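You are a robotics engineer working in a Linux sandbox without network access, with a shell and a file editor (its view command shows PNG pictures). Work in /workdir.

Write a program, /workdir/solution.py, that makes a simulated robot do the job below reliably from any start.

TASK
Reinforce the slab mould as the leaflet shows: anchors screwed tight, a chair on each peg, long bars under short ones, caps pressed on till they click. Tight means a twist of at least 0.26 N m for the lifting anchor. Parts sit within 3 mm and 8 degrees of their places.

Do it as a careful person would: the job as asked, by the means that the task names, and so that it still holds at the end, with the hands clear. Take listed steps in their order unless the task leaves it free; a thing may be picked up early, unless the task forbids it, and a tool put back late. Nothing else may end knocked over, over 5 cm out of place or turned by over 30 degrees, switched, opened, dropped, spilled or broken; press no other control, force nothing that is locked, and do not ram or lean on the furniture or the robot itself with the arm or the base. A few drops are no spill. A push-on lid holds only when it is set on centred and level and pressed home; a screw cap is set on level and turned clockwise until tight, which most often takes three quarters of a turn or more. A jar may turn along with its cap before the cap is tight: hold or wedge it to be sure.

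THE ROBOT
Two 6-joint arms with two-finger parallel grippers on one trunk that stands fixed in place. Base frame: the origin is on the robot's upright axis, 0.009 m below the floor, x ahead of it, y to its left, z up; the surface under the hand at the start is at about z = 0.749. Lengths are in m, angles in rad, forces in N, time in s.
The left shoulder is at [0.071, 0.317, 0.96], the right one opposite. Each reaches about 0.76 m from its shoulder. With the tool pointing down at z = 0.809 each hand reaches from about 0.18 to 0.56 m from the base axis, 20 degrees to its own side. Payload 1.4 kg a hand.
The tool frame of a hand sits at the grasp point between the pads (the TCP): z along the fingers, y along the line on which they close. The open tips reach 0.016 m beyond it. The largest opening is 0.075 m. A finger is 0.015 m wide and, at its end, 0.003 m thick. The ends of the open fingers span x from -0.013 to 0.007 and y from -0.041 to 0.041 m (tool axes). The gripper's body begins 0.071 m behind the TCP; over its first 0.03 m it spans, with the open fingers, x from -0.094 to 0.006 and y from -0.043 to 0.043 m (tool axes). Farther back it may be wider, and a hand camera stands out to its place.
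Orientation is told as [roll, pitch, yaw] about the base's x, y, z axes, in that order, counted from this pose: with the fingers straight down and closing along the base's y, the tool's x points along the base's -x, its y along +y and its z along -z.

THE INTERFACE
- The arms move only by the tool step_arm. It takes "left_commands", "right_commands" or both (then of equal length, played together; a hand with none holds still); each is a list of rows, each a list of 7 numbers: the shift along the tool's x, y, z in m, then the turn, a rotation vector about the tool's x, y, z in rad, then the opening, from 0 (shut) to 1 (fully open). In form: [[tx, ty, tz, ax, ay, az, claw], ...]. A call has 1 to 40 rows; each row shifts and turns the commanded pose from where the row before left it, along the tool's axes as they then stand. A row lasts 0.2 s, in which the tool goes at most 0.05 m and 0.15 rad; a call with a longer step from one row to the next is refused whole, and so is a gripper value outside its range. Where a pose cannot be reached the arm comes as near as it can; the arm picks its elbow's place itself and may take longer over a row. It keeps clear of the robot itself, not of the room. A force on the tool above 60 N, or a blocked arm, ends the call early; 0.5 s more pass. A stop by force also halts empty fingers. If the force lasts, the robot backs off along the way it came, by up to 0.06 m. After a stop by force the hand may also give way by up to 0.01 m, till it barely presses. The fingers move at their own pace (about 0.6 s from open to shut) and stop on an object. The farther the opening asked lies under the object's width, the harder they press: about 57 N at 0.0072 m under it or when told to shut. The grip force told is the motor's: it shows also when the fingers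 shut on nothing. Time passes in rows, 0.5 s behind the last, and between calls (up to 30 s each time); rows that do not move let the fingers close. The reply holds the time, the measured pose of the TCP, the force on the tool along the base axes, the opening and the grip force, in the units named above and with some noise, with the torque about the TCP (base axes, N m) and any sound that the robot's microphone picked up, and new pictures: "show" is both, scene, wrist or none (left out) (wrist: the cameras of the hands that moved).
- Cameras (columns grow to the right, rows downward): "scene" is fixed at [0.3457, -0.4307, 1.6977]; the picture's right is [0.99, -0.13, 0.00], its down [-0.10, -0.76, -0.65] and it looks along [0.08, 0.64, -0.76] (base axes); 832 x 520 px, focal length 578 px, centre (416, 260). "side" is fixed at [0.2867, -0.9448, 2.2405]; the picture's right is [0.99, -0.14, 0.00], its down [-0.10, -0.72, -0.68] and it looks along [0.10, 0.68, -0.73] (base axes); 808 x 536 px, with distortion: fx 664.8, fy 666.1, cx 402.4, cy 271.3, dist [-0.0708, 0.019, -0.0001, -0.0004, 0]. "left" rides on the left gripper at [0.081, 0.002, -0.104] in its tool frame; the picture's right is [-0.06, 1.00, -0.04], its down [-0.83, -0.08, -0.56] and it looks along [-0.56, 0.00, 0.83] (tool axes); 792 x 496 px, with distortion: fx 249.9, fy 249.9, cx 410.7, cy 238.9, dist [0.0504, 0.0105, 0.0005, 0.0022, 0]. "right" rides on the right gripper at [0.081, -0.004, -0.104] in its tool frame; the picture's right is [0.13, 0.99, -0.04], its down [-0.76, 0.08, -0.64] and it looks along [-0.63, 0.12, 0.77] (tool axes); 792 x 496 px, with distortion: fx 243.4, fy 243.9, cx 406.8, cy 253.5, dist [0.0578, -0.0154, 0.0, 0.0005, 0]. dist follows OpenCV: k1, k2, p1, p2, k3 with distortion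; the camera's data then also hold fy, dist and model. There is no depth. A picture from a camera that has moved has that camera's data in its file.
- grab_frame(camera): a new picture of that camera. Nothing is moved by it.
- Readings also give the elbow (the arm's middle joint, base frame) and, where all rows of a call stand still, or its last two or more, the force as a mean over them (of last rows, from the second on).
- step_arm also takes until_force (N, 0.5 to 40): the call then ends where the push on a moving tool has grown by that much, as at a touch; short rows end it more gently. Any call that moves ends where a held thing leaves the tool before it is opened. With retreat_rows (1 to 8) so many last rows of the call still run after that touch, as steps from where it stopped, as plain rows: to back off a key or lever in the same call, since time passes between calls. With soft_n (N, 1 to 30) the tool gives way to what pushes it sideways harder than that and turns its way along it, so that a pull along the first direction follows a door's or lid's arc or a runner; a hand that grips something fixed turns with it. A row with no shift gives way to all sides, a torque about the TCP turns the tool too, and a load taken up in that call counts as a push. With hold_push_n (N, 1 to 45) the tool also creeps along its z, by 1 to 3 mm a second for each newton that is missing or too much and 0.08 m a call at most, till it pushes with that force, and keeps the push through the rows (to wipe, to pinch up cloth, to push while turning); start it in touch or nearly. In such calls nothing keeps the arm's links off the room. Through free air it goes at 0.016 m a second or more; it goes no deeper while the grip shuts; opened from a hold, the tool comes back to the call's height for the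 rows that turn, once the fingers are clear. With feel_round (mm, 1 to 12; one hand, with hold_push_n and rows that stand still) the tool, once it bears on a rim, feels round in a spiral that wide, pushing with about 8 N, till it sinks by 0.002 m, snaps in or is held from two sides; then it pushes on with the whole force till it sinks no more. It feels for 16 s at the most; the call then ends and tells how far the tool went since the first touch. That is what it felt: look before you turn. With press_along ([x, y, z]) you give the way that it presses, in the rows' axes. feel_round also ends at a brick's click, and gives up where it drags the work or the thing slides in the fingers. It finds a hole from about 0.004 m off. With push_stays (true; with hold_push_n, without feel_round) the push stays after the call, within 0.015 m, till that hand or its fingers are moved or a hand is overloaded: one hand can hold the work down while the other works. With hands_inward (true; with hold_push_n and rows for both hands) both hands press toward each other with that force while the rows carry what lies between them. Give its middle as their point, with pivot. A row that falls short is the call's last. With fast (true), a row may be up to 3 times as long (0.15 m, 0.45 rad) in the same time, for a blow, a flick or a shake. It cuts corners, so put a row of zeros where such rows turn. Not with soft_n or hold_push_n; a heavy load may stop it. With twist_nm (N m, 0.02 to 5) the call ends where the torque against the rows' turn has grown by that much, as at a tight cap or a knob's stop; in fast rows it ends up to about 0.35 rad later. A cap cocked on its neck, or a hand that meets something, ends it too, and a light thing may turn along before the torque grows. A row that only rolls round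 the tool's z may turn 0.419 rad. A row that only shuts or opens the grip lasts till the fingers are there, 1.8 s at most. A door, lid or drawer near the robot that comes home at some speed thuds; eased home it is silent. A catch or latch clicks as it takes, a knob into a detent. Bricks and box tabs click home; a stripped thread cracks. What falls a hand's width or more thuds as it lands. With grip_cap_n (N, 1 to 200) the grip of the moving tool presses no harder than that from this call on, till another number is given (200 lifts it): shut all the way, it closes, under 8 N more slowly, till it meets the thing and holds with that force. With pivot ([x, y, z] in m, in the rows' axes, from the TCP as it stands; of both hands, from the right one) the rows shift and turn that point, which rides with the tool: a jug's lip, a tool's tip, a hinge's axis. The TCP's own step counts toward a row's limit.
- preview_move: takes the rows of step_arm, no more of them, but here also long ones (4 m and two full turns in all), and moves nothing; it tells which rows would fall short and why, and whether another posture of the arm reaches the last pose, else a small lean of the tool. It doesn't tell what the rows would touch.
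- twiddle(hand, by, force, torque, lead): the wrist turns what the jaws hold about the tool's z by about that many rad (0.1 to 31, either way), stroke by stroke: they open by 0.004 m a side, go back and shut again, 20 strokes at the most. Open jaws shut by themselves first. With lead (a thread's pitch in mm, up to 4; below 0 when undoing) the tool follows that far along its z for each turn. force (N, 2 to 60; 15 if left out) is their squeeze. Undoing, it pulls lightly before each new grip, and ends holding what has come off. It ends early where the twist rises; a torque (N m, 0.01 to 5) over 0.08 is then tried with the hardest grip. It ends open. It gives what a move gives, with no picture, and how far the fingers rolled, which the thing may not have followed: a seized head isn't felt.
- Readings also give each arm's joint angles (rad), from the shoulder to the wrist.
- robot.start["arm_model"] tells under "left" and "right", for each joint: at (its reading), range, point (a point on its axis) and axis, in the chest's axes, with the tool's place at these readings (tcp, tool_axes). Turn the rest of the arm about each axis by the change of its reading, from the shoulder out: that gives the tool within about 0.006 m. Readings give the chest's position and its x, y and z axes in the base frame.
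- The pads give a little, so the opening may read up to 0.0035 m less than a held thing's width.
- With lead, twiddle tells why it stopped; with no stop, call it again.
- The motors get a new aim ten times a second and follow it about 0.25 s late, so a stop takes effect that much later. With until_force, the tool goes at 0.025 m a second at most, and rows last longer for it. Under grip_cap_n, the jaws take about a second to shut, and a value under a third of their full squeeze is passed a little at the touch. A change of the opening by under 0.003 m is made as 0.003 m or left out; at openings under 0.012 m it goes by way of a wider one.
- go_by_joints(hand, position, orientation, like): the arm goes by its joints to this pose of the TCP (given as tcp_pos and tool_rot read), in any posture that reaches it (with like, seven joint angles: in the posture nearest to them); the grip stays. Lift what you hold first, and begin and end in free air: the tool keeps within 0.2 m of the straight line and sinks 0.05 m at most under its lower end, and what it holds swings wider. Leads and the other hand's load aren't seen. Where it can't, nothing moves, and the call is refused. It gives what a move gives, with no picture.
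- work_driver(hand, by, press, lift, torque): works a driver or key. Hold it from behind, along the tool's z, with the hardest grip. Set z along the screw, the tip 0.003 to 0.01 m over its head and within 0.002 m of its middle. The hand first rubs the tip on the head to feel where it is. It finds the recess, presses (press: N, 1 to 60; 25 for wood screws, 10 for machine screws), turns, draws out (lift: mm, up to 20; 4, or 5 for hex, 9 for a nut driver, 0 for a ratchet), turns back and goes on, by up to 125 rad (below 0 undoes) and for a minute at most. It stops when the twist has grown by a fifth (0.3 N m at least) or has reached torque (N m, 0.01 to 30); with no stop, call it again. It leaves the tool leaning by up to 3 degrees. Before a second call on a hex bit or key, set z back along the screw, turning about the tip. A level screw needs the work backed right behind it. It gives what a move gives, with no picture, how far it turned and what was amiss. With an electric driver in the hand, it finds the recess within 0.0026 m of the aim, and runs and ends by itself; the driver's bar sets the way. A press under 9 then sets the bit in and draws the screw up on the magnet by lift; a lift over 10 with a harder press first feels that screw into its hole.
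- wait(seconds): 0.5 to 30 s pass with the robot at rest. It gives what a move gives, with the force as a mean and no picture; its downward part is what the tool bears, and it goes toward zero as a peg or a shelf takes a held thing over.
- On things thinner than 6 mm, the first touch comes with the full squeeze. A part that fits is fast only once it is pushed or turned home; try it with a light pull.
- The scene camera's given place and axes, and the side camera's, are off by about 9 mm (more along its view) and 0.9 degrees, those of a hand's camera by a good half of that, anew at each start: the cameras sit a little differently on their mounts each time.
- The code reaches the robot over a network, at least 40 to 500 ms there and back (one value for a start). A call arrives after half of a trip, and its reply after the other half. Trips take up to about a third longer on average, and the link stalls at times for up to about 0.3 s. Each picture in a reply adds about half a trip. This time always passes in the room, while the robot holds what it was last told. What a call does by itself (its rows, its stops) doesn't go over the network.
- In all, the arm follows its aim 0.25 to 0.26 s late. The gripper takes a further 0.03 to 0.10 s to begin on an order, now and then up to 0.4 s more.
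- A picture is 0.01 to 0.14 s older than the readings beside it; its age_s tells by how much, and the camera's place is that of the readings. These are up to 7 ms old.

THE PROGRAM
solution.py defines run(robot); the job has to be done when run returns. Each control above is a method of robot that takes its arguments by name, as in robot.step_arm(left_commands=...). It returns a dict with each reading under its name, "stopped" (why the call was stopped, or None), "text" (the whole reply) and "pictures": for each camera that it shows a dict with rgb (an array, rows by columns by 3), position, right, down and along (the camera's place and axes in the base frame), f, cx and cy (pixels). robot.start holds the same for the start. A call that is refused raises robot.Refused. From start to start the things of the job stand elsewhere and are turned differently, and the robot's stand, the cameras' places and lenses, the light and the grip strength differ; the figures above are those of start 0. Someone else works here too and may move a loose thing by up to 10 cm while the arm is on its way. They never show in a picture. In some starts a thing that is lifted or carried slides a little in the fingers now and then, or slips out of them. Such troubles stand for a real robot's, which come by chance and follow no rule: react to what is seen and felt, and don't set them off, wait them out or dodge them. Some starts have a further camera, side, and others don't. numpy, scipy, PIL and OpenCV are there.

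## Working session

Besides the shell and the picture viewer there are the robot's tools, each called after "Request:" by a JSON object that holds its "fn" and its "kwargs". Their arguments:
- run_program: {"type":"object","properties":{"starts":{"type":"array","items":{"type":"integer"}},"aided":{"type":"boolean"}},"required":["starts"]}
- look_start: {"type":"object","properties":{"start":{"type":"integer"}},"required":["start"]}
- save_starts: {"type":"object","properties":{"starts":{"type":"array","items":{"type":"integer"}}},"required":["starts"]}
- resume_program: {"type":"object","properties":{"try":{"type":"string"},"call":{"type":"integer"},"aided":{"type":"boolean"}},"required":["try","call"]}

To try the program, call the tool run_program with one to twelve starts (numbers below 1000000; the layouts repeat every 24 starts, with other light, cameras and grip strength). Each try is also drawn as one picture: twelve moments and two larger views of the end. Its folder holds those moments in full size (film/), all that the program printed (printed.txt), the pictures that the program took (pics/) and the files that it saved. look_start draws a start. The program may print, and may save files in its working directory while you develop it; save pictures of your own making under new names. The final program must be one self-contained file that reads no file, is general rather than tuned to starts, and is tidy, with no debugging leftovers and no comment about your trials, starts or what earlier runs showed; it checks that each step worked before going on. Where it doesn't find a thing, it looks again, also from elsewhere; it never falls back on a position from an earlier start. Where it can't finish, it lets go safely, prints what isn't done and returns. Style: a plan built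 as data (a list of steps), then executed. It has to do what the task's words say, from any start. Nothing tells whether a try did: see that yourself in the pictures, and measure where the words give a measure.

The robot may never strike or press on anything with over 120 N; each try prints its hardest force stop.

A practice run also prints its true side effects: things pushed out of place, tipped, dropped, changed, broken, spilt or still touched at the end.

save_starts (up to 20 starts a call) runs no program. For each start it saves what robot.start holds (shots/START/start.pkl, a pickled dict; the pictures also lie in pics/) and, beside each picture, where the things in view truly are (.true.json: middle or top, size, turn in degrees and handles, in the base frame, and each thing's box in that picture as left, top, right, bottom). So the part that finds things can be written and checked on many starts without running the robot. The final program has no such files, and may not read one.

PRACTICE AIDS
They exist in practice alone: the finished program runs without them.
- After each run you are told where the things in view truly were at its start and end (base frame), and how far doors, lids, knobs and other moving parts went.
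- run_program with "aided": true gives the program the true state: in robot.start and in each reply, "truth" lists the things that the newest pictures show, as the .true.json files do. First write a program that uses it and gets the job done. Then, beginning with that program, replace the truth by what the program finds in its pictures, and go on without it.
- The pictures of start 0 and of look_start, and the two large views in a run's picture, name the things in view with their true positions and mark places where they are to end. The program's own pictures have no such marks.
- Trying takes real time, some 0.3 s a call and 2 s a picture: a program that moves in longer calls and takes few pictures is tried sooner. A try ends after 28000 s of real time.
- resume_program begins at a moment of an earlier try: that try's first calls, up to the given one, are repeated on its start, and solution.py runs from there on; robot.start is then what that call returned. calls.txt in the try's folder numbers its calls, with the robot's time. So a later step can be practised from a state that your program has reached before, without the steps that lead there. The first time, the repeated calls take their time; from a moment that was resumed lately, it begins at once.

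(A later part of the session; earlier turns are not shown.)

```bash
cd /workdir && cat src/s5* src/s6*
```

```text
# ---------------------------------------------------------------------------- things

def ring(radius, height, angles=np.arange(24) * PI / 12):
    return np.c_[radius * np.cos(angles), radius * np.sin(angles), np.full(len(angles), height)]


def lathe(*profile):
    """A convex round piece from pairs of radius and height."""
    return np.vstack([ring(*pair) for pair in profile])


def prong(*profile):
    """A quarter of a round piece, cut back by half a slot's width on both sides."""
    return np.vstack([np.vstack([ring(r, z, np.linspace(np.arcsin(slot / r), np.arccos(slot / r), 5)),
                                 [slot, slot, z]]) for r, slot, z in profile])


@dataclass(eq=False)
class Solid:
    """A box, or a cylinder about its z, that the hands have to keep clear of."""
    pose: np.ndarray
    half: np.ndarray
    round: bool = False

    def distance(self, points):
        x, y, z = np.moveaxis(np.abs(apply(inv(self.pose), points)), -1, 0)
        spans = (np.hypot(x, y), z) if self.round else (x, y, z)
        over = np.array([span - half for span, half in zip(spans, self.half[-len(spans):])])
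        return np.sqrt((np.maximum(over, 0) ** 2).sum(0)) + np.minimum(over.max(0), 0)

    def hides(self, points, eye):
        """Whether the box round this solid lies between an eye and each point."""
        start, end = apply(inv(self.pose), eye), apply(inv(self.pose), points)
        shares = np.array([(side * self.half - start) / (end - start + 1e-12) for side in (-1, 1)])
        return np.maximum(shares.min(0).max(-1), 0) < np.minimum(shares.max(0).min(-1), 1)

    @cached_property
    def corners(self):
        return apply(self.pose, (lathe((1, -1), (1, 1)) if self.round else grid(*[[-1, 1]] * 3)) * self.half)


def box(corners, pose=np.eye(4)):
    return Solid(pose @ shift(*corners.mean(0)), np.ptp(corners, axis=0) / 2)


def room_among(solids, points, radii, most):
    """For each set of balls about some points, how far it stays from all the solids."""
    room = np.full(len(points), most)
    low, high = (points - radii[:, None]).min(1) - most, (points + radii[:, None]).max(1) + most
    for solid in solids:
        near = ((solid.corners.max(0) > low) & (solid.corners.min(0) < high)).all(1)
        if near.any():
            room[near] = np.minimum(room[near], (solid.distance(points[near]) - radii).min(1))
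    return room


@dataclass(eq=False)
class Kind:
    """A sort of thing: convex pieces in nominal millimetres about its middle and its z axis, the change of
    colour at its outline, and the tilts at which it can rest."""
    name: str
    pieces: list
    edge: tuple
    shine: float = 0.0
    tilts: tuple = (PI / 2,)
    spins: int = 32

    @cached_property
    def half(self):
        return np.vstack(self.pieces).max(0)

    @cached_property
    def drums(self):
        """Radius, bottom and top of the cylinders round its pieces."""
        return np.unique(np.round([(norm(piece[:, :2], axis=1).max(), piece[:, 2].min(), piece[:, 2].max())
                                   for piece in self.pieces], 1), axis=0)

    @cached_property
    def twins(self):
        """The turns that leave it alike."""
        spun = turn(2, np.arange(self.spins) * 2 * PI / self.spins)
        return np.vstack([spun, spun @ turn(0, PI)]) if self in BARS else spun

    def contrast(self, rise):
        """How much a change of colour looks like the step from such a thing to its background."""
        return rise @ np.float32(self.edge) + self.shine * np.abs(rise @ np.float32([0.2, 0.4, 0.4]))


PEGS = grid([60, -60], [0, -110, 110], [0])
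STUDS = grid([0], [-55, 55], [0])
PEG_HEIGHT, STUD_HEIGHT, FLOOR_HEIGHT, WALL_HEIGHT = 8.2, 9.2, 21, 62.4
INNER, OUTER = np.array([120, 170]), np.array([138, 188])
WALLS = [grid(*span, [0, WALL_HEIGHT]) * [side, side, 1] for side in (-1, 1)
         for span in (([INNER[0], OUTER[0]], [-OUTER[1], OUTER[1]]), ([-OUTER[0], OUTER[0]], [INNER[1], OUTER[1]]))]
MOULD = Kind("mould", WALLS + [lathe((3.6, 0), (3.6, 5), (2.75, PEG_HEIGHT)) + peg for peg in PEGS]
             + [lathe((6, 0), (6, STUD_HEIGHT)) + stud for stud in STUDS], (0.3, 0.5, -1.2))
ANCHOR = Kind("anchor", [lathe((13, -28.2), (13, 18.3)), lathe((13, 18.3), (17.1, 22.3), (17.1, 28.2))],
              (1.0, 0, -1.0), shine=0.6, tilts=(PI / 2 - 0.081, 0, PI))
PRONGS = apply(turn(2, np.arange(4) * PI / 2), prong((15.7, 5.9, -3), (15.7, 5.9, 18.8), (15, 7.9, 23.4)))
CHAIR = Kind("chair", [lathe((20.5, -23.4), (20.5, -20.8)), lathe((15.7, -20.8), (15.7, -3)), *PRONGS],
             (1.2, 0, -0.8), tilts=(0, PI / 2 + 0.13, PI), spins=4)
CAP = Kind("cap", [lathe((19.6, -8), (19.6, 6), (18.4, 7.8))], (-1.0, 1.25, 0), tilts=(0, PI / 2))
LONG_BAR = Kind("long bar", [lathe((5, -155), (5, 155))], (1.2, 0, -1.1), shine=0.2)
SHORT_BAR = Kind("short bar", [lathe((5, -105), (5, 105))], (1.2, 0, -1.1), shine=0.2)
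BARS = (LONG_BAR, SHORT_BAR)
EDGE_BIAS = 0.25


@dataclass(eq=False)
class Thing:
    """A thing at its pose. Its size is the true length of a nominal millimetre."""
    kind: Kind
    pose: np.ndarray
    size: float
    match: float = 0.0
    seen: int = 0
    doubt: np.ndarray = None

    @property
    def middle(self):
        return self.pose[:3, 3]

    @property
    def axis(self):
        return self.pose[:3, 2]

    @property
    def pieces(self):
        return [apply(self.pose, piece * self.size) for piece in self.kind.pieces]

    @property
    def solid(self):
        return Solid(self.pose, self.kind.half * self.size, round=True)

    @cached_property
    def solids(self):
        return [Solid(self.pose @ shift(z=(low + high) / 2), np.array([radius, radius, (high - low) / 2]), True)
                for radius, low, high in self.kind.drums * self.size]

    def move(self, pose):
        self.pose = pose
        self.__dict__.pop("solids", None)

    def resting(self, spot, yaw, tilt):
        """This thing as it would rest on a spot."""
        turned = replace(self, pose=turn(2, yaw) @ turn(1, tilt))
        return replace(self, pose=shift(*spot - UP * np.vstack(turned.pieces)[:, 2].min()) @ turned.pose)

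    def edges(self, view, mask, span, pivot):
        """How far the outline misses the edges in a view, which of them are clear, and how a step moves it."""
        points, normals = view.outline(self.pieces, mask)
        if len(points) == 0:
            return np.zeros((0, 11))
        pixels, depth = view.project(points), (points - view.eye) @ view.pose[:3, 2]
        reach = np.clip(span * view.focus / np.median(depth), 2, 30)
        offsets, places = across(pixels, normals, reach)
        colours = view.colour(places)
        usable = sample(mask, places, False)
        miss, rise = edge_offsets(colours, offsets, lambda rise: self.kind.contrast(rise) * usable)
        push = np.c_[normals * view.focus, -((pixels - view.centre) * normals).sum(1)] @ view.pose[:3, :3].T
        push, lever = push / depth[:, None], points - pivot
        clear = rise > 3 + 0.06 * colours.mean((1, 2))
        return np.c_[miss, clear, clear / (1 + (3 * miss / reach) ** 2) ** 2 / reach ** 2,
                     push, np.cross(lever, push), (lever * push).sum(1), np.ones(len(miss))]

    def fitted(self, sights, spread, axes, spans, company=()):
        """This thing with its outline laid onto the edges in some pairs of view and mask.

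        The spread tells how far place, turn and size may give, along the axes. The edges are sought
        within each of the spans in turn, and may all lie a little inside or outside of the outline.
        The company, triples of thing, view and mask, moves along with it.
        """
        basis = block_diag(axes, axes, np.eye(2))
        prior = basis @ np.diag(np.maximum([*spread, EDGE_BIAS], 1e-5) ** -2) @ basis.T
        group = [(self, *sight) for sight in sights] + list(company)
        step, thing = np.zeros(8), self
        for span in spans:
            motion, rows = thing.pose @ inv(self.pose), [np.zeros((0, 11))]
            for member, view, mask in group:
                moved = Thing(member.kind, motion @ member.pose, thing.size)
                rows.append(moved.edges(view, mask, span * MM, thing.middle))
            rows = np.vstack(rows)
            (miss, clear, weights), slope = rows[:, :3].T, rows[:, 3:]
            doubt = inv(slope.T @ (slope * weights[:, None]) + prior)
            change = doubt @ (slope.T @ (weights * miss) - prior @ step)
            step = step + change
            match = (clear * np.exp(-((miss - slope @ change) / 1.3) ** 2)).sum() / max(len(rows), 25)
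            thing = replace(self, pose=nudged(self.pose, step[:6]), size=self.size * (1 + step[6]),
                            match=match, seen=len(rows), doubt=np.sqrt(np.diag(doubt)))
        return thing


# ---------------------------------------------------------------------------- finding things

LEAFLET_HALF = np.array([0.155, 0.215, 0.004])


def mosaic(sights, cells, feature, normal=UP):
    """Mean of a colour feature at some cells, favouring views from near and square on, and its weight."""
    total, weight = 0.0, 1e-9
    for view, mask in sights:
        pixels, towards = view.project(cells), view.eye - cells
        share = sample(mask, pixels, False) * (0.3 * (towards @ normal) / (towards ** 2).sum(-1)) ** 2
        total, weight = total + feature(view.colour(pixels)) * share, weight + share
    return total / weight, weight


def plane_cells(pose, half, pitch):
    """Cells in a rectangle about the origin of a pose; rows run along its x."""
    xs, ys = (np.arange(-round(h / pitch), round(h / pitch) + 1) * pitch for h in half)
    return apply(pose, grid(xs, ys, [0.0])).reshape(len(xs), len(ys), 3)


def peak(image):
    return np.unravel_index(np.argmax(image), image.shape)


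def find_mould(views, height):
    """The mould, found by its yellow floor and fitted by its walls, pegs and studs."""
    sights, pitch = [(view, view.clear) for view in views], 0.005
    cells = plane_cells(shift(0.5, 0, height + 0.04), (0.5, 0.9), pitch)
    yellow, weight = mosaic(sights, cells, lambda colour: tint(colour, 1, 2))
    yellow = np.where(weight > 0.05, np.maximum(yellow, np.median(yellow[weight > 1])), 0).astype(np.float32)
    yaws, scores = np.arange(-PI / 2, PI / 2, 0.04), []
    for yaw in yaws:
        inside = np.abs(plane_cells(turn(2, -yaw), (0.22, 0.22), pitch)[..., :2]) < INNER * MM
        scores.append(cv2.filter2D(yellow, -1, inside.all(-1) / inside.all(-1).sum()))
    best = peak(np.array(scores))
    guess = Thing(MOULD, shift(*cells[best[1:]][:2], height + FLOOR_HEIGHT * MM) @ turn(2, yaws[best[0]]), MM)
    return guess.fitted(sights, [0.03, 0.03, 0.02, 0, 0, 0.2, 0.05], np.eye(3), (30, 25, 20, 15, 10, 8, 6, 4, 3, 2, 2))


def find_leaflet(views, points, ground):
    """The board that leans behind the mould, found by its print and its brightness."""
    x, y, z = apply(inv(ground), points).T
    raised = points[(x > 0.17) & (x < 0.6) & (np.abs(y) < 0.4) & (z > 0.02) & (z < 0.3)]
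    plane = fit_plane(raised, 0.003, lambda normals: np.abs(np.abs(normals[:, 2]) - 0.5) < 0.25)
    if plane is None:
        raise Trouble("the leaflet's board was not found")
    centre, normal, _ = plane
    face = shift(*centre) @ turn(2, heading(-normal)) @ turn(1, -np.arccos(normal[2]))
    face = face @ shift(LEAFLET_HALF[0] - (centre[2] - ground[2, 3]) / face[2, 0])
    cells = plane_cells(face, (0.1, 0.45), 0.005)
    bright, _ = mosaic([(view, view.clear) for view in views], cells, lambda colour: colour[..., 0], normal)
    window = np.ones(round(2 * LEAFLET_HALF[1] / 0.005) | 1)
    middle = cells[len(cells) // 2, np.argmax(np.convolve(np.quantile(bright, 0.7, axis=0), window, "same"))]
    return Solid(frame(middle - normal * LEAFLET_HALF[2], face[:3, :3]), LEAFLET_HALF)


def find_rack(sights, ground, size):
    """The two rails and the spine of the bars' rack, which stands in line with the mould."""
    cells = plane_cells(ground @ shift(0, 330 * size, 18 * size), (84 * size, 136 * size), 2 * size)
    colour, _ = mosaic(sights, cells, lambda colour: np.moveaxis(colour, -1, 0))
    off_rail = np.abs(np.abs(np.arange(-84, 85, 2)) - 65)
    step = np.abs(colour[:, off_rail < 7].mean(1) - colour[:, np.abs(off_rail - 15) < 4].mean(1)).sum(0)
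    middle = 330 + 2 * (np.argmax(np.convolve(np.minimum(step, np.median(step)), np.ones(97), "valid")) - 20)
    return [box((grid(xs, [-half, half], [0, top]) + [0, middle, 0]) * size, ground)
            for xs, half, top in (([-75, -55], 102, 25), ([55, 75], 102, 25), ([-55, 55], 18, 7))]


class Bench:
    """What is known of the bench and of the things on it."""

    def __init__(self, views, points):
        self.mould = find_mould(views, np.median(points[np.abs(points[:, 2] - 0.75) < 0.05, 2]) - 0.005)
        if self.mould.match < 0.3:
            raise Trouble("the mould was not found")
        self.size = self.mould.size
        self.ground = self.mould.pose @ shift(z=-FLOOR_HEIGHT * self.size)
        self.height = self.ground[2, 3]
        self.leaflet = find_leaflet(views, points, self.ground)
        self.stand = np.vstack([self.leaflet.corners, self.leaflet.corners * [1, 1, 0] + UP * self.height
                                - 0.15 * self.leaflet.pose[:3, 2] * [1, 1, 0]])
        self.walls = [box(wall * [1, 1, 1 + FLOOR_HEIGHT / WALL_HEIGHT] * self.size, self.ground) for wall in WALLS]
        self.bumps = [box(piece * self.size, self.mould.pose) for piece in MOULD.pieces[len(WALLS):]]
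        self.trunk = box(TRUNK)
        self.parts, self.fixed = [], []
        sights = [(view, self.unhidden(view)) for view in views]
        self.rack = find_rack(sights, self.ground, self.size)
        tints, weight = mosaic(sights, plane_cells(self.ground, (0.2, 0.55), 0.01),
                               lambda colour: np.array([tint(colour, 0, 1), tint(colour, 0, 2)]))
        self.tints = np.median(tints[:, weight > np.median(weight)], 1)

    def solids(self, but=None):
        return ([self.leaflet, self.trunk] + self.walls + self.rack + self.bumps
                + [solid for part in self.parts if part is not but for solid in part.solids])

    def clearance(self, poses, balls, but=None, most=0.04):
        """How far some balls stay from everything, at each of several poses.

        Height over the bench top or the mould's floor counts threefold, since fingertips have to go near them.
        """
        points = apply(poses, balls[:, :3])
        height = ((points - self.dropped(points))[..., 2] - balls[:, 3]).min(1)
        return np.minimum(3 * height, room_among(self.solids(but), points, balls[:, 3], most))

    def worth(self, lens, cameras, points):
        """How well a camera like that of the view lens sees each point from each of several poses."""
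        eyes = cameras[:, None, :3, 3]
        seen = sample(1 - grow(lens.hand, 25), lens.project(points, cameras), False) > 0
        for solid in self.walls + [self.leaflet, self.trunk]:
            seen &= ~solid.hides(points, eyes)
        towards = eyes - points
        return seen * np.clip(unit(towards)[..., 2], 0, 0.85) * 0.2 / np.maximum(norm(towards, axis=-1), 0.17)


    def unhidden(self, view, thing=None, but=None):
        """Mask of a view without the known parts and whatever else hides a thing, or the bench top."""
        solids = [solid for part in self.parts if part is not but for solid in part.solids]
        if thing is None:
            pieces = [self.stand] + [solid.corners for solid in solids + self.walls]
        else:
            corners = thing.solid.corners
            level = corners[:, 2].min()
            solids += [solid for solid in self.walls + [self.leaflet] if solid.hides(corners, view.eye).any()]
            pieces = [np.maximum(solid.corners, [-np.inf, -np.inf, level]) for solid in solids
                      if solid.corners[:, 2].max() > level + 0.002]
        return view.clear & (1 - grow(view.cover(pieces), 2))

    def sights(self, views, thing, count, but=None):
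        """The views that show a thing best and from different sides, each with its mask."""
        points, ranked = apply(thing.pose, grid([0], [0], np.linspace(-1, 1, 9)) * thing.solid.half), []
        for view in views:
            seen = sample(view.clear, view.project(points), False) > 0
            for solid in self.walls + [self.leaflet]:
                seen &= ~solid.hides(points, view.eye)
            towards = view.eye - thing.middle
            ranked.append((seen.mean() * np.sqrt(abs(towards[2])) / norm(towards) ** 1.5, unit(towards), view))
        chosen = []
        for worth, side, view in sorted(ranked, key=lambda entry: -entry[0]):
            if worth > 0.6 and len(chosen) < count and all(norm(side - other) > 0.25 for other, _ in chosen):
                chosen.append((side, view))
        return [(view, self.unhidden(view, thing, but)) for _, view in chosen]

    def likeness(self, kind, colour):
        """How much a colour is that of a kind of part and not of the bench: red for caps, else grey."""
        if kind is CAP:
            return np.clip((tint(colour, 0, 1) - self.tints[0] - 0.05) / 0.15, 0, 1)
        return np.clip(1.3 * (0.8 - tint(colour, 0, 2) / self.tints[1]), 0, 1)

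    def dropped(self, points):
        """Points let down onto the mould's floor or the bench top."""
        inside = (np.abs(apply(inv(self.ground), points)[..., :2]) < OUTER * self.size).all(-1)
        return points * [1, 1, 0] + UP * (self.height + inside[..., None] * FLOOR_HEIGHT * self.size)


def spots(image, cells, length, radius):
    """Places and directions in which a mosaic shows a stroke of some half length and radius, best first."""
    pitch = norm(cells[1, 0] - cells[0, 0])
    yaws, scores = np.arange(0, PI, 0.004 / (length + 0.001)), []
    for yaw in yaws:
        x, y, _ = np.moveaxis(plane_cells(turn(2, -yaw), [length + 3 * radius] * 2, pitch), -1, 0)
        away = np.hypot(np.maximum(np.abs(x) - length, 0), y) / radius
        inside, around = away < 1, (away > 1.8) & (away < 2.8)
        scores.append(cv2.filter2D(image, -1, inside / inside.sum() - around / around.sum()))
    score, best = np.max(scores, 0), np.argmax(scores, 0)
    while score.max() > 0.12:
        spot, yaw = cells[peak(score)], yaws[best[peak(score)]] + heading(cells[1, 0] - cells[0, 0])
        yield score.max(), spot, yaw
        local = np.abs(apply(inv(shift(*spot) @ turn(2, yaw)), cells))
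        score[np.hypot(np.maximum(local[..., 0] - length, 0), local[..., 1]) < 2 * radius] = 0


def freedom(thing, slide, swing):
    """Spread and axes for fitting a resting part. A bar may also lie higher, lower or aslant."""
    loose = thing.kind in BARS
    axes = turn(2, heading(thing.axis))[:3, :3]
    return np.array([slide, slide, slide / 2 * loose, 0, swing / 10 * loose, swing, 0]), axes


def ends_agree(bench, sights, bar):
    """Whether a bar shows just short of both of its ends, and not just beyond them."""
    along = np.multiply.outer([1, -1], bar.kind.half[2] + np.multiply.outer([-1, 1], np.arange(8, 36, 2)))
    cells = apply(bar.pose, np.multiply.outer(along * bar.size, UP))
    likeness, weight = mosaic(sights, cells, lambda colour: bench.likeness(bar.kind, colour))
    inside, beyond = np.median(np.where(weight > 0.05, likeness, [[1], [0]]), -1).T
    return (inside - beyond).min() > 0.2


def recognise(bench, views, kind, tilt, spot, yaw):
    """The part of some kind and tilt that best fits what the views show at a spot."""
    if kind in BARS:
        starts = grid([0], [0, 8, 16], [0])
    elif tilt % PI == 0:
        starts = grid([0], [0], np.arange(3 if kind is CHAIR else 1) * PI / 6)
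    elif kind is ANCHOR:
        starts = grid([-8, 0, 8], [0], [0, PI])
    else:
        starts = grid([0], [0], np.arange(10) * PI / 5)
    guesses = [Thing(kind, np.eye(4), bench.size).resting(spot + apply(turn(2, yaw), [x, 0, z]) * MM, yaw + angle, tilt)
               for x, z, angle in starts]
    sights = bench.sights(views, guesses[0], 6)
    best = max((guess.fitted(sights[:3], *freedom(guess, 0.01, 0.3), (9, 6, 4, 3)) for guess in guesses),
               key=lambda guess: guess.match)
    best = best.fitted(sights, *freedom(best, 0.005, 0.15), (5, 3, 2, 2))
    lowest = np.vstack(best.pieces)
    best.move(shift(z=max((bench.dropped(lowest) - lowest)[:, 2].max(), 0) * (kind in BARS)) @ best.pose)
    return replace(best, match=0.0) if kind in BARS and sights and not ends_agree(bench, sights, best) else best


def find_parts(bench, views, wanted):
    """Add parts of the wanted kinds to the bench. Returns the kinds still missing, and doubtful finds."""
    wanted, doubtful = list(wanted), []
    cells = bench.dropped(plane_cells(bench.ground @ shift(0.08), (0.35, 0.6), 0.003))
    for attempt, kind in itertools.product(range(3), (CAP, LONG_BAR, SHORT_BAR, CHAIR, ANCHOR)):
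        if kind not in wanted or attempt >= len(kind.tilts):
            continue
        image, weight = mosaic([(view, bench.unhidden(view)) for view in views], cells + 0.014 * UP,
                               lambda colour: bench.likeness(kind, colour))
        radius = np.clip(kind.half[0], 6, 14)
        length = max(kind.half[2] - radius, 0) * abs(np.sin(kind.tilts[attempt]))
        found = spots(np.float32(image * np.minimum(weight / 0.1, 1)), cells, length * bench.size, radius * bench.size)
        found = [(score, recognise(bench, views, kind, kind.tilts[attempt], spot, yaw))
                 for score, spot, yaw in itertools.islice(found, min(len(wanted), 2 * wanted.count(kind)) + 6)]
        for score, part in sorted(found, key=lambda find: -find[0] / 2 - find[1].match):
            if part.match < 0.5 or part.match + score < 1.0 or part.seen < 120:
                doubtful.append(part)
            elif kind in wanted and all(other.solid.distance(part.middle) > 3 * MM for other in bench.parts):
                bench.parts.append(part)
                wanted.remove(kind)
    return wanted, sorted(doubtful, key=lambda part: -part.match)
```

```bash
cd /workdir && cat src/s7* src/s8a*
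```

```text
# ---------------------------------------------------------------------------- moving about

PARKED = {"left": np.array([0.9, 0.0, 1.6, 1.4, 0.0, 0.0]), "right": np.array([-0.9, 0.0, 1.6, 1.4, 0.0, 0.0])}
FREE_AIR = 0.025
ROBOT = [box(TRUNK)] + [Solid(pose, np.array([0.05, 0.05, 0.12]), True) for pose in SHOULDERS.values()]


def loop(corners, spacing):
    """Points along a closed polygon."""
    return np.vstack([np.linspace(a, b, int(norm(b - a) / spacing) + 1, endpoint=False)
                      for a, b in zip(corners, np.roll(corners, -1, 0))])


def hand_balls(arm, shut, wide):
    """Balls that stand for a hand whose fingers move between two openings."""
    order, points = [0, 1, 3, 2], []
    tip, root = (FINGER[rows][order] + np.outer([0, 1, 1, 0], [0, (wide - shut) / 2, 0])
                 for rows in (slice(0, 4), slice(4, 12, 2)))
    for share in np.linspace(0, 1, 9) ** 1.5:
        points += both_fingers(loop(tip + (root - tip) * share, 0.009 + 0.02 * share), shut)
    points = np.vstack(points + [loop(HAND_BODY[k::2][order], 0.025) for k in (0, 1)])
    stalk = np.linspace([*arm.mount[:3, 3], 0.022], [0, 0, -0.125, 0.012], 5)
    wrist = np.linspace([-0.044, 0, -0.125, 0.04], [-0.044, 0, -0.24, 0.045], 5)
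    return np.vstack([np.c_[points, 0.03 * (FINGER[0, 2] - points[:, 2])], stalk, wrist])


def part_balls(part, pose):
    """Balls that stand for a part at some pose."""
    radius, _, half = part.solid.half
    if part.kind in BARS:
        return np.c_[apply(pose, grid([0], [0], np.linspace(radius - half, half - radius, 40))), np.full(40, radius)]
    points = np.vstack(part.kind.pieces)[::2] * part.size
    return np.c_[apply(pose, points), np.zeros(len(points))]


def own_room(arm, joints, balls):
    """How far a hand stays from where the robot, which goes by its readings, would stop it short of itself."""
    points = apply(SHOULDERS[arm.name] @ forward(joints), balls[:, :3])
    return 2 * (room_among(ROBOT, points, balls[:, 3], 0.03) - 0.006)


class Mover:
    """Takes the hands through free air and points their cameras."""

    def __init__(self, rig, bench):
        self.rig, self.bench = rig, bench
        self.random = np.random.default_rng(0)

    def balls(self, arm):
        hand = hand_balls(arm, arm.gap, max(arm.gap, arm.opening))
        return hand if arm.held is None else np.vstack([hand, part_balls(arm.held, arm.hold)])

    def shortfall(self, arm, path):
        """By how much a joint path lacks room. It may begin in a tight place, if it leads away from it."""
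        joints = np.vstack([np.linspace(a, b, int(np.abs(b - a).max() / 0.08) + 8) for a, b in zip(path, path[1:])])
        poses = arm.pose_at(joints)
        room = np.minimum(self.bench.clearance(poses, self.balls(arm), arm.held),
                          own_room(arm, joints, hand_balls(arm, arm.gap, max(arm.gap, arm.opening))))
        gone = norm(poses[:, :3, 3] - poses[0, :3, 3], axis=1)
        return (np.minimum(0.8 * room[0] + 0.12 * gone, FREE_AIR) - room).max()

    def roomiest(self, arm, paths):
        """The first of some paths that has room, or else the one that comes nearest to it."""
        tried = []
        for path in paths:
            tried.append((self.shortfall(arm, path), len(tried), path))
            if tried[-1][0] <= 0:
                break
        if not tried or min(tried)[0] > 0.012:
            raise Trouble("no free way was found for the hand")
        return min(tried)[2]

    def way_up(self, arm, joints):
        """A joint path from a posture to one in which hand and load are above everything."""
        pose, balls = arm.pose_at(joints), self.balls(arm)
        level = self.bench.height + (FLOOR_HEIGHT + WALL_HEIGHT) * self.bench.size + FREE_AIR

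        def lowest(poses):
            return (apply(poses, balls[:, :3])[..., 2] - balls[:, 3]).min(-1)

        if lowest(pose) > level and self.bench.clearance(pose[None], balls, arm.held)[0] > FREE_AIR:
            return [joints]
        outward = turn(2, joints[0])[:3, :3]
        boldness = np.linspace(0, 1.5, 300)[:, None]
        steps = self.random.normal([-0.05, 0, 0.03, 0, -0.15, 0], [0.07, 0.05, 0.03, 0.1, 0.25, 0.1], (300, 6))
        steps = (steps * boldness) @ block_diag(outward, outward).T + np.eye(6)[2] * (level + 0.01 - lowest(pose))
        poses = np.array([nudged(pose, step) for step in steps])
        ends = arm.joints_for(poses)
        return self.roomiest(arm, [[joints, end] for end in ends[(joint_room(ends) > 0.02) & (lowest(poses) > level)][:60]])

    def route(self, arm, goal):
        rise, fall = self.way_up(arm, arm.links), self.way_up(arm, goal)
        a, b = rise[-1], fall[-1]
        high = np.r_[(a + b)[0] / 2, 0.3, 1.2, 1.4, 0, (a + b)[5] / 2]
        vias = (a + b) / 2 + np.linspace(0.2, 1.2, 40)[:, None] * (self.random.normal(high, 0.2, (40, 6)) - (a + b) / 2)
        over = self.roomiest(arm, [[a, b]] + [[a, via, b] for via in vias[joint_room(vias) > 0.02]])
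        return rise[1:] + over[1:] + fall[-2::-1]

    def go(self, arm, goal, look=False):
        """Take an arm to some joint angles, with the other arm parked."""
        for other in self.rig.arms:
            if other is not arm and np.abs(other.links - PARKED[other.name]).max() > 0.1:
                self.follow(other, self.route(other, PARKED[other.name]))
        self.rig.command(arm, arm.command)
        arm.drift, arm.bias = np.eye(4), np.zeros(6)
        return self.follow(arm, self.route(arm, goal), look=look)

    def follow(self, arm, path, pace=0.7, **options):
        stop, views = self.rig.play({arm: path}, pace, **options)
        if arm.held and arm.gap < 0.003:
            raise Lost(arm.held)
        if stop:
            raise Trouble(f"the {arm.name} hand was stopped: {stop}")
        return views

    def look_at(self, points, need=1.0, arms=None, unlike=()):
        """Take a picture from where some points show best, and from another side than the views unlike."""
        options = []
        for arm in arms or self.rig.arms:
            joints = self.random.uniform([-0.6, -0.3, 0.5, 0.6, -0.5, -1.9], [0.6, 1.3, 2.4, 1.5, 0.5, 1.9], (4000, 6))
            aims = self.random.choice(points, len(joints), p=None if np.isscalar(need) else need / need.sum())
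            joints[:, 0] = np.clip(joints[:, 0] + heading(aims - arm.base[:3, 3]), -1.3, 1.3)
            poses = arm.pose_at(joints)
            fair = (np.abs(poses[:, 2, 3] - self.bench.height - 0.2) < 0.1) & (poses[:, 2, 2] < -0.55)
            joints, cameras = joints[fair][:700], poses[fair][:700] @ arm.mount
            merit = (self.bench.worth(arm.lens, cameras, points) * need).sum(1)
            for view in unlike:
                sides = unit(cameras[:, :3, 3] - points.mean(0)) - unit(view.eye - points.mean(0))
                merit *= np.minimum(norm(sides, axis=1) / 0.7, 1)
            merit *= 1 - 0.04 * np.abs(joints - arm.links).max(1)
            options += [(merit[k], arm, joints[k]) for k in np.argsort(-merit)[:150]]
        for _, arm, joints in sorted(options, key=lambda option: -option[0]):
            lowered = shift(z=np.array([0, -0.05])) @ arm.pose_at(joints)
            balls = hand_balls(arm, 0, FULL_GAP)
            if (min(self.bench.clearance(lowered[:1], balls), own_room(arm, joints[None], balls)) > FREE_AIR
                    and (apply(lowered[1], balls[:, :3])[:, 2] - balls[:, 3]).min() > self.bench.height + FREE_AIR):
                arm.opening = FULL_GAP
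                return self.go(arm, joints, look=True)[0]
        raise Trouble("no place to look from was found")


# ---------------------------------------------------------------------------- choosing grasps

HOVER = 0.055
LEAST_MARGIN = 0.004
SHORTEST_STROKE = 8
WIDTHS = {ANCHOR: (26, 34.2), CHAIR: (29, 31.4), CAP: (39.3, 39.3), LONG_BAR: (10, 10), SHORT_BAR: (10, 10)}


def holds_of(part):
    """The ways to hold a part, as its poses in the tool's frame, with the cost of each.

    The pads close across the part's axis, which passes them at some depth beyond the TCP. The pitch
    is the angle by which the fingers lean away from that axis.
    """
    all_round = np.arange(-20, 21) * 0.12
    if part.kind in BARS:
        along, spin, pitch, depth = grid([-32, 0, 32], [0], PI / 2 + np.arange(-3, 8) * 0.13, [8, 12.5]).T
        cost = np.abs(along) / 100 + (depth - 8) / 10
    elif part.kind is CHAIR:
        along, spin, pitch, depth = grid([-2, 13], np.arange(6) * PI / 12, all_round, [8]).T
        cost = (along + 2) / 25 + 0.3 * np.abs(spin - PI / 4)
    elif part.kind is CAP:
        along, spin, pitch, depth = grid([-4, 0, 2.5, 4.5], [0], all_round, [8]).T
        cost = np.abs(along) / 20
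    else:
        along, spin, pitch, depth = grid([-6, 23], [0], all_round, [8]).T
        by_shank = np.where((pitch < -0.65) | (pitch > 1.25), 0, np.inf)
        cost = np.where(along < 0, by_shank, 1.0 * (np.abs(pitch) > 0.65))
    tools = shift(z=along * part.size) @ turn(2, spin) @ turn(1, PI - pitch) @ shift(z=-depth * MM)
    return inv(tools[cost < np.inf]), cost[cost < np.inf]


def raised(tools, height):
    """Tool poses lifted along the plane between the fingers."""
    closing = tools[..., :3, 1]
    return shift(*np.moveaxis(unit(UP - closing * closing[..., 2:]) * np.expand_dims(height, -1), -1, 0)) @ tools


def strain(joints):
    """The cost of postures near a joint's limit or with a straight elbow, where the arm is least exact."""
    room = joint_room(joints)
    return np.where(room > 0.03, 4 * np.maximum(0.15 - room, 0) + 2 * np.maximum(0.8 - joints[..., 2], 0), np.inf)


@dataclass
class Leg:
    """One carry on a part's way: the arm, its grasp, where the part is put, and the cost of the whole way."""
    arm: Arm
    part: Thing
    tool: np.ndarray
    target: np.ndarray
    cost: float


class Planner:
    """Chooses grasps, and places to put a part down for another grasp."""

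    def __init__(self, arms, bench):
        self.arms, self.bench = arms, bench
        self.random = np.random.default_rng(1)
        corners = [solid.corners for solid in bench.walls + bench.rack] + [part.middle for part in bench.parts]
        self.firm = ConvexHull(np.vstack(corners)[:, :2]).equations

    def balls(self, arm, part, margin=LEAST_MARGIN):
        narrow, wide = np.array(WIDTHS[part.kind]) * part.size
        return hand_balls(arm, narrow + 2 * LEAST_MARGIN, wide + 2 * margin)

    def opening(self, arm, part, tool):
        """An opening that leaves the fingers about as much room outside as inside."""
        for margin in (0.014, 0.011, 0.008, 0.006, LEAST_MARGIN):
            if self.bench.clearance(raised(tool[None], 0.003), self.balls(arm, part, margin), part)[0] > 0.6 * margin:
                break
        return WIDTHS[part.kind][1] * part.size + 2 * margin

    def costs(self, arm, tools, balls, but):
        """The cost of taking each of some tool poses from above."""
        above = raised(tools, HOVER)
        cost = strain(arm.joints_for(tools)) + 0.3 * strain(arm.joints_for(above))
        cost += np.where(tools[..., 2, 2] < -0.4, 1.2 * (1 + tools[..., 2, 2]) + 0.5 * np.abs(tools[..., 2, 1]), np.inf)
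        for poses, least in ((tools, 0.0015), (above, 0.004)):
            fair = cost < np.inf
            if fair.any():
                room = np.minimum(self.bench.clearance(poses[fair], balls, but, most=0.02),
                                  own_room(arm, arm.joints_for(poses[fair]), balls))
                cost[fair] += np.where(room > least, (0.0035 / np.maximum(room, least)) ** 2, np.inf)
        return cost

    def reach(self, arm, part, pose, holds, sweep=0):
        """For each hold, the cost and the tool pose of the best grasp of a part at a pose.

        With a sweep, the hand must be able to turn the part clockwise through so many of its twins.
        """
        tools = pose @ part.kind.twins @ inv(holds)[:, None]
        cost = self.costs(arm, tools, self.balls(arm, part), part)
        cost = np.max([np.roll(cost, step, 1) for step in range(sweep + 1)], 0)
        return cost.min(1), tools[np.arange(len(holds)), cost.argmin(1)]

    def best_sweep(self, arm, part, pose, holds, sweeps):
        """Cost, tool pose and sweep of the best grasp, where longer sweeps are worth some cost."""
        options = []
        for sweep in sweeps:
            cost, tools = self.reach(arm, part, pose, holds, sweep)
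            options.append((cost.min() + 8 / (sweep + 1), tools[cost.argmin()], sweep))
        return min(options, key=lambda option: option[0])

    def stages(self, part, tilts, count):
        """Some roomy places on the bench top or the mould's floor where a part could rest."""
        bench, tries = self.bench, 150 * count
        spots = apply(bench.ground, self.random.uniform([-0.25, -0.55, 0], [0.3, 0.5, 0], (tries, 3)))
        rests = np.array([part.resting(np.zeros(3), 0, tilt).pose for tilt in tilts])
        poses = (shift(*bench.dropped(spots).T) @ turn(2, self.random.uniform(-PI, PI, tries))
                 @ self.random.choice(rests, tries))
        balls = part_balls(part, np.eye(4))
        points = apply(poses, balls[::3, :3])[..., :2]
        bumps = apply(bench.mould.pose, np.vstack([PEGS, STUDS]) * bench.size)[:, :2]
        nearest = np.min([norm((spots - arm.base[:3, 3])[:, :2], axis=1) for arm in self.arms], 0)
        poses = poses[((points @ self.firm[:, :2].T + self.firm[:, 2]).max((1, 2)) < 0.01) & (nearest < 0.52)
                      & (norm(points[:, :, None] - bumps, axis=-1).min((1, 2)) > 0.018)]
        room = bench.clearance(shift(z=0.012) @ poses, balls, part, most=0.03)
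        return poses[np.argsort(-room, kind="stable")[:min(count, (room > 0.012).sum())]]

    def next_leg(self, parts, goal):
        """The first carry of the cheapest way that takes one of some parts to a goal, maybe over stages."""
        part, carrier = parts[0], next((arm for arm in self.arms if arm.held), None)
        holds, own = holds_of(part)
        sweep = SHORTEST_STROKE * (part.kind is ANCHOR)

        def table(thing, pose, arms, holds):
            grasps = [self.reach(arm, thing, pose, holds, sweep * (pose is goal)) for arm in arms]
            cost, tools = map(np.array, zip(*grasps))
            if pose is goal:
                cost = 2 * cost + np.where((sweep > 0) & (holds[:, 2, 2] > -0.8), np.inf, 0)
            return cost, tools

        starts = [] if carrier else [table(thing, thing.pose, self.arms, holds) for thing in parts]
        stand_in = part if len(parts) == 1 else replace(part)
        stops, costs, laden, upright = [], [], [], [PI / 2 * (part.kind in BARS)]
        for count, tilts, enough in ((0, (), 3.6), (20, upright, 5.2), (40, upright, 6.5), (60, part.kind.tilts[:2], 0)):
            for pose in self.stages(stand_in, tilts, count) if count else [goal]:
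                stops.append(pose)
                costs.append(table(stand_in, pose, self.arms, holds)[0])
                laden += [table(part, pose, [carrier], carrier.hold[None])[0].item()] if carrier else []
            between = np.array([(row + costs + own).min((1, 2)) + 1 for row in costs])
            onward = np.r_[0, np.min(between + np.r_[0, between[0, 1:]], 1)[1:]]
            legs = [Leg(carrier, part, None, stop, 1 + cost + rest) for stop, cost, rest in zip(stops, laden, onward)]
            for thing, (cost, tools) in zip(parts, starts):
                total = 1 + cost + own + costs + onward[:, None, None]
                stop, arm, hold = peak(-total)
                legs.append(Leg(self.arms[arm], thing, tools[arm, hold], stops[stop], total.min()))
            best = min(legs, key=lambda leg: leg.cost)
            if best.cost < enough or starts and min(cost.min() for cost, _ in starts) == np.inf:
                break
        return best
```

```bash
cd /workdir && cat src/s8b*
```

```text
# ---------------------------------------------------------------------------- handling parts

ENTRY = {ANCHOR: 2, CHAIR: 8, CAP: 5, LONG_BAR: 26, SHORT_BAR: 16}
PROUD = {ANCHOR: 7, CHAIR: 0, CAP: 3.4, LONG_BAR: 0, SHORT_BAR: 0}
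WEIGHT = {ANCHOR: 2.0, CHAIR: 0.2, CAP: 0.1, LONG_BAR: 1.9, SHORT_BAR: 1.3}
THREAD_PITCH, TIGHT_TORQUE = 1.75, 0.5
CAP_FORCE, GREATEST_LAG = 49, 0.2


def misfit(thing, pose):
    """The step from a thing to the nearest twin of a pose."""
    twins = pose @ thing.kind.twins
    step = difference(thing.pose, twins[np.argmax((twins[:, :3, :3] * thing.pose[:3, :3]).sum((1, 2)))])
    if thing.kind is not CHAIR:
        step[3:] -= thing.axis * (step[3:] @ thing.axis)
    return step


def pinched(hold):
    """The pose into which closing pads push a part: its axis midway between them."""
    axis = hold[:3, 2]
    flat = unit(axis * [1, 0, 1])
    contact = hold[:3, 3] + axis * ((0.008 * UP - hold[:3, 3]) @ axis)
    return nudged(shift(*contact * [1, 0, 1]), np.r_[0, 0, 0, np.cross(axis, flat)]) @ shift(*-contact) @ hold


def looseness(view):
    """How many times less exact than usual the camera's pose is, which grows as the elbow straightens."""
    return 1 + 5 * max(0.9 - view.joints[2], 0)


def about(point, angles):
    """Turns about the upright through a point."""
    return shift(*point) @ turn(2, angles) @ shift(*-point)


class Eyes(Mover):
    """Measures parts on the bench, in the hand and in the mould."""

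    def register(self, view):
        """Correct a view, and its arm while it stays near, by the mould's floor and the parts fixed on it."""
        bench, loose = self.bench, looseness(view)
        floor = view.cover([apply(bench.mould.pose, grid([-1, 1], [-1, 1], [0]) * [*INNER + 6, 0] * bench.size)])
        covered = grow(view.cover([solid.corners for part in bench.parts for solid in part.solids]), 4)
        marks = [(part, view, bench.unhidden(view, part, part)) for part in bench.fixed if part.kind not in BARS]
        marks.append((bench.mould, view, view.clear & floor & (1 - covered)))
        spread = np.repeat([0.001, 0.002, 0], [3, 3, 1]) * loose
        seen = replace(bench.mould, pose=view.tool).fitted([], spread, np.eye(3), np.geomspace(3 + loose, 1.5, 5), marks)
        note("register", seen.match, seen.seen, difference(seen.pose, view.tool) * 1e3)  # DEBUG
        if seen.match > 0.45 and seen.seen > 200 and norm(view.tool[:3, 3] - bench.mould.middle) < 0.3:
            view.arm.drift = view.tool @ inv(seen.pose) @ view.arm.drift
            view.place(np.zeros(6))
        return view

    def sight(self, view, part, span):
        """A resting part as one view shows it, sought within so many millimetres."""
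        spread, axes = freedom(part, span * MM / 2, span / 100 * (part.kind is CHAIR or abs(part.axis[2]) < 0.9))
        spread[2], spread[4] = 0.0003 * looseness(view) ** 1.5, 0
        sights = [(view, self.bench.unhidden(view, part, part))]
        seen = max((part.fitted(sights, spread, axes, np.geomspace(first, 1.5, 6)) for first in (3, span)),
                   key=lambda fit: fit.match)
        note("sight", part.kind.name, seen.match, seen.seen, difference(part.pose, seen.pose) * 1e3)  # DEBUG
        show(view, seen, sights[0][1])  # DEBUG
        return seen

    def inspect(self, part, views=()):
        """Measure a part's whole pose from three sides; a bar is looked at end by end."""
        views, corners = list(views), part.solid.corners
        aims = np.split(corners, 2) if part.kind in BARS else [corners] * 2
        while len(views) < 3:
            views.append(self.register(self.look_at(aims[len(views) % 2][::6], unlike=views)))
        sights = [(view, self.bench.unhidden(view, part, part)) for view in views]
        spread = [0.004] * 3 + [0.06, 0.06, 0.15 * (part.kind is CHAIR), 0]
        seen = max((part.fitted(sights, spread, part.pose[:3, :3], np.geomspace(span, 1.5, 7)) for span in (4, 12)),
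                   key=lambda fit: fit.match)
        note("inspect", part.kind.name, seen.match, seen.seen, difference(part.pose, seen.pose) * 1e3)  # DEBUG
        for view, mask in sights: show(view, seen, mask)  # DEBUG
        if seen.match < 0.42:
            raise Lost(part)
        part.move(seen.pose)

    def check_hold(self, view):
        """See how the held part lies in the fingers."""
        arm, part = view.arm, view.arm.held
        part.move(view.tool @ arm.hold)
        sights = [(view, self.bench.unhidden(view, part, part))]
        closing = view.tool[:3, 1]
        axes = np.c_[np.cross(closing, part.axis), closing, part.axis]
        spin = 0.06 * (part.kind is CHAIR)
        seen = part.fitted(sights, [0.001, 0.0007, 0.001, 0.015, 0.03, spin, 0], axes, (4, 3, 2, 1.5, 1.5))
        for swing in sorted(np.arange(-6, 7) / 4, key=abs):
            if seen.match > (0.65 if swing else 0.8):
                break
            guess = replace(part, pose=view.tool @ shift(z=0.008) @ turn(1, swing) @ shift(z=-0.008) @ arm.hold)
            fit = guess.fitted(sights, [0.005, 0.0007, 0.005, 0.03, 0.2, 4 * spin, 0], axes, (9, 6, 4, 3, 2, 1.5, 1.5))
            seen = fit if fit.match > seen.match + 0.08 else seen
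        note("hold", arm.gap * 1e3, seen.match, seen.seen, difference(arm.hold, inv(view.tool) @ seen.pose) * 1e3)  # DEBUG
        show(view, seen, sights[0][1])  # DEBUG
        if seen.match > 0.45 and seen.seen > 30:
            part.move(seen.pose)
            arm.hold = inv(view.tool) @ seen.pose


class Hands(Eyes):
    """Picks parts up, seats them, screws and presses."""

    def __init__(self, rig, bench):
        super().__init__(rig, bench)
        self.planner = Planner(rig.arms, bench)

    def aim(self, arm, joints, last, push=0.0, way=-UP):
        """The command that brings soft joints from the last angles to new ones against their friction, and pushes."""
        force = push * way + UP * (WEIGHT[arm.held.kind] if arm.held else 0)
        give = force @ jacobian(joints, shift(z=0.012))[:3] / STIFFNESS
        return np.clip(joints + arm.bias + np.tanh((joints - last) / 0.002) * FRICTION + give, JOINT_LOW, JOINT_HIGH)

    def servo(self, arm, tool, push=0.0, look=False):
        """One step of bringing the tool exactly to a pose nearby."""
        joints = arm.joints_for(tool)
        if joint_room(joints) < -0.03:
            raise Trouble(f"the {arm.name} hand can't reach its pose")
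        views = self.follow(arm, [self.aim(arm, joints, arm.links, push)], look=look)
        if not push:
            arm.bias = np.clip(arm.bias + 0.5 * (joints - arm.links), -BIAS_LIMIT, BIAS_LIMIT)
        note("servo", push, difference(tool, arm.tool) * 1e3, arm.force)  # DEBUG
        return views[0] if look else None

    def settle(self, arm, tool, within, point=(0, 0, 0.01)):
        """Servo till a point in the tool's frame is near its place, above all sideways. Returns its miss."""
        for _ in range(5):
            self.servo(arm, tool)
            miss = apply(arm.tool, point) - apply(tool, point)
            if norm(miss * [1, 1, 0.4]) < within:
                break
        return miss

    def grip(self, arm, opening):
        """Move the fingers while the arm presses on nothing."""
        arm.opening = opening
        self.follow(arm, [self.aim(arm, arm.motors, arm.motors)], rest=2)

    def grasp(self, arm, part, tool):
        """Look at a part from just above, reach down to it and take it."""
        grasp = inv(part.pose) @ tool
        for hidden in (False, True):
            arm.opening = self.planner.opening(arm, part, tool)
            view = self.register(self.go(arm, arm.joints_for(raised(tool, HOVER)), look=True)[0])
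            seen = part if hidden else self.sight(view, part, 12)
            if hidden or seen.match > 0.5 and seen.seen > 70:
                break
            self.inspect(part)
        part.move(seen.pose)
        if norm((part.pose @ grasp - tool)[:3, 3]) > 0.004 * (1 + looseness(view)):
            raise Trouble(f"the {part.kind.name} has moved")
        for height in (0.045, 0.03, 0.016, 0.006):
            view = self.servo(arm, raised(part.pose @ grasp, height), look=height == 0.016 and arm.links[2] < 0.9)
            seen = view and self.sight(view, part, 6)
            if seen and seen.match > 0.6 and seen.seen > 70:
                part.move(seen.pose)
        if norm(self.settle(arm, part.pose @ grasp, 0.0015)) > 0.004:
            raise Trouble(f"the fingers don't get round the {part.kind.name}")
        self.take(arm, part)

    def take(self, arm, part):
        """Shut the fingers on the part that is between them."""
        opening = arm.opening
        self.grip(arm, 0)
        narrow, wide = np.array(WIDTHS[part.kind]) * part.size
        note("take", arm.gap / part.size)  # DEBUG
        if not narrow - 0.004 < arm.gap < wide + 0.003:
            self.grip(arm, opening)
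            raise Lost(part)
        arm.held, arm.hold = part, pinched(inv(arm.tool) @ part.pose)

    def let_go(self, arm):
        self.rig.command(arm, self.aim(arm, arm.motors, arm.motors, WEIGHT[arm.held.kind] / 2))
        part, arm.held = arm.held, None
        self.grip(arm, self.planner.opening(arm, part, arm.tool))

    def lift(self, arm, look=True):
        """Draw the hand straight up, as far as it goes. Returns the view from there."""
        joints = arm.joints_for(raised(arm.tool, np.array([0, 0.006, 0.018, 0.034, HOVER - 0.005])))
        joints = np.vstack([arm.links, joints[joint_room(joints) > -0.03]])
        arm.bias = np.zeros(6)
        views = self.follow(arm, [self.aim(arm, b, a) for a, b in zip(joints, joints[1:])], look=look)
        return views[0] if look else None

    def carry(self, arm, target, exact):
        """Bring the held part to just above a target. Returns the twin of it that the part is turned to."""
        part = arm.held
        sweeps = range(16, 3, -2) if exact and part.kind is ANCHOR else [0]
        cost, tool, _ = self.planner.best_sweep(arm, part, target, arm.hold[None], sweeps)
        if cost == np.inf:
            raise Trouble(f"the {part.kind.name} is held so that it can't be put there")
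        target = tool @ arm.hold
        view = self.go(arm, arm.joints_for(raised(tool, HOVER)), look=True)[0]
        lowest = (ENTRY[part.kind] * exact + 7) * part.size
        for heights in ((0.048, lowest + 0.009, lowest), ()):
            part.move(view.tool @ arm.hold)
            self.check_hold(self.register(view))
            if np.abs(difference(tool, target @ inv(arm.hold)) / np.repeat([0.005, 0.12], 3)).max() > 1:
                raise Trouble(f"the {part.kind.name} has slid in the fingers")
            for height in heights:
                view = self.servo(arm, shift(z=height) @ target @ inv(arm.hold), look=height == lowest)
        return target

    def seat(self, arm, target):
        """Lower the held part into its seat, trying beside it where it doesn't go in."""
        part = arm.held
        entry = ENTRY[part.kind] * part.size
        foot = apply(arm.hold, -UP * part.solid.half[2] * (part.kind not in BARS))
        for offset in np.vstack([np.zeros((2, 3)), ring(0.0016, 0)[[0, 12, 4, 16, 8, 20]]]):
            tool = shift(*offset) @ target @ inv(arm.hold)
            self.settle(arm, shift(z=entry + 0.003) @ tool, 0.0008, foot)
            self.servo(arm, shift(z=entry - 0.003) @ tool, push=0.5)
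            if part.kind in BARS:
                self.servo(arm, shift(z=0.006) @ tool)
                miss = self.settle(arm, shift(z=0.001) @ tool, 0.001, foot) - 0.004 * UP
            else:
                self.servo(arm, shift(z=-0.002) @ tool, push=3)
                miss = apply(arm.tool, foot) - apply(tool, foot)
            note("seat", miss * 1e3)  # DEBUG
            if miss[2] < (0.0007 if part.kind is CAP else 0.0025):
                return
        raise Trouble(f"the {part.kind.name} does not go into its seat")

    def set_down(self, arm, target):
        """Put the held part on the bench top or the mould's floor."""
        part, target = arm.held, self.carry(arm, target, exact=False)
        self.servo(arm, shift(z=-0.002) @ target @ inv(arm.hold), push=1)
        part.move(target)
        self.let_go(arm)
        self.lift(arm, look=False)

    def stroke(self, arm, anchor):
        """Turn the held anchor clockwise as far as the arm can. Returns the angle, and whether it is tight."""
        start, step = arm.tool, 0.05
        tools = about(anchor.middle, -step * np.arange(70)) @ start
        free = self.planner.costs(arm, tools, self.planner.balls(arm, anchor), anchor) < 3
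        tools = tools[:np.argmin(np.r_[[True] * 3, free[3:], False])]
        joints = arm.joints_for(tools[::2])
        path = [self.aim(arm, b, a, 3) for a, b in zip(joints, joints[1:])]

        def turned():
            return (heading(start[:3, 1]) - heading(arm.tool[:3, 1]) + 1) % (2 * PI) - 1

        stop, _ = self.rig.play({arm: path}, twist_nm=0.7 * TIGHT_TORQUE)
        for tool in tools[max(int(turned() / step), 0) + 1:][:12] if stop else []:
            self.servo(arm, tool, push=2)
            note("twist", turned(), arm.torque)  # DEBUG
            if arm.torque[2] > TIGHT_TORQUE:
                break
        note("stroke", len(path), turned(), arm.torque, arm.force, (arm.tool - tools[-1])[:3, 3] * 1e3, bool(stop))  # DEBUG
        return turned(), arm.torque[2] > TIGHT_TORQUE

    def screw(self, anchor, goal):
        """Screw an anchor that stands on its stud down till it is tight, stroke by stroke."""
        holds, own = holds_of(anchor)
        holds, total = holds[(holds[:, 2, 2] < -0.8) & (own == 0)], 0.0
        while total < 2 * PI * (PROUD[ANCHOR] / THREAD_PITCH + 3):
            options = [(*self.planner.best_sweep(arm, anchor, anchor.pose, holds, range(16, 3, -2)), arm)
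                       for arm in self.rig.arms if self.rig.carrier in (arm, None)]
            cost, tool, sweep, arm = min(options, key=lambda option: option[0])
            if cost == np.inf:
                raise Trouble("the anchor can't be reached for turning")
            if not arm.held:
                self.grasp(arm, anchor, tool)
            elif total:
                self.let_go(arm)
                back = arm.joints_for(about(anchor.middle, np.arange(-sweep, 1) * 2 * PI / ANCHOR.spins) @ tool)
                self.follow(arm, back[np.argmin(norm(back - arm.links, axis=1)):], pace=1.5, fast=True)
                self.servo(arm, tool)
                self.take(arm, anchor)
            turned, tight = self.stroke(arm, anchor)
            total += max(turned, 0.5)
            proud = anchor.middle[2] - goal[2, 3] - THREAD_PITCH * anchor.size * turned / (2 * PI)
            anchor.move(shift(z=max(proud, 0)) @ goal)
            if tight:
                return
        raise Trouble("the anchor does not get tight")

    def press(self, cap):
        """Press a cap down with the shut fingertips. Returns whether it clicked.

        The push leans a little toward the line from the wrist, which is the arm's softest joint.
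        """
        top = cap.middle + UP * (cap.solid.half[2] - 0.002)
        azimuth, tilt = grid(np.arange(-6, 7) / 4, np.arange(0.08, 0.8, 0.03)).T
        options = []
        for arm in self.rig.arms:
            tools = (shift(*top) @ turn(2, heading(top - arm.base[:3, 3]) + azimuth) @ turn(1, PI - tilt)
                     @ shift(z=-FINGER[0, 2]))
            cost = self.planner.costs(arm, tools, hand_balls(arm, 0, 0), cap) + np.abs(azimuth) + 8 * np.abs(tilt - 0.2)
            options.append((cost.min(), arm, tools[cost.argmin()]))
        cost, arm, tool = min(options, key=lambda option: option[0])
        if cost == np.inf:
            raise Trouble("the cap can't be reached for pressing")
        arm.opening = 0
        self.register(self.go(arm, arm.joints_for(raised(tool, 0.03)), look=True)[0])
        for height in (0.018, 0.009, 0.003):
            self.servo(arm, raised(tool, height))
        lean = unit(tool[:3, :3] @ (WRIST_TO_TCP + WRIST_LINK * UP)) * [1, 1, 0]
        way, joints, commands = lean * min(1, 0.28 / norm(lean)) - UP, arm.joints_for(tool), [arm.command]
        self.rig.heard = ""
        for push in range(3, 2 * CAP_FORCE, 6):
            commands.append(self.aim(arm, joints, arm.links, push, way))
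            if "snap" in self.rig.heard or arm.force[2] > CAP_FORCE or (
                    norm((forward(commands[-1]) - forward(arm.motors))[:3, 3]) > GREATEST_LAG):
                break
            self.follow(arm, commands[-1:])
        note("press", self.rig.heard, arm.force, norm((forward(arm.command) - forward(arm.motors))[:3, 3]))  # DEBUG
        self.follow(arm, commands[-2::-1])
        self.lift(arm, look=False)
        return "snap" in self.rig.heard
```

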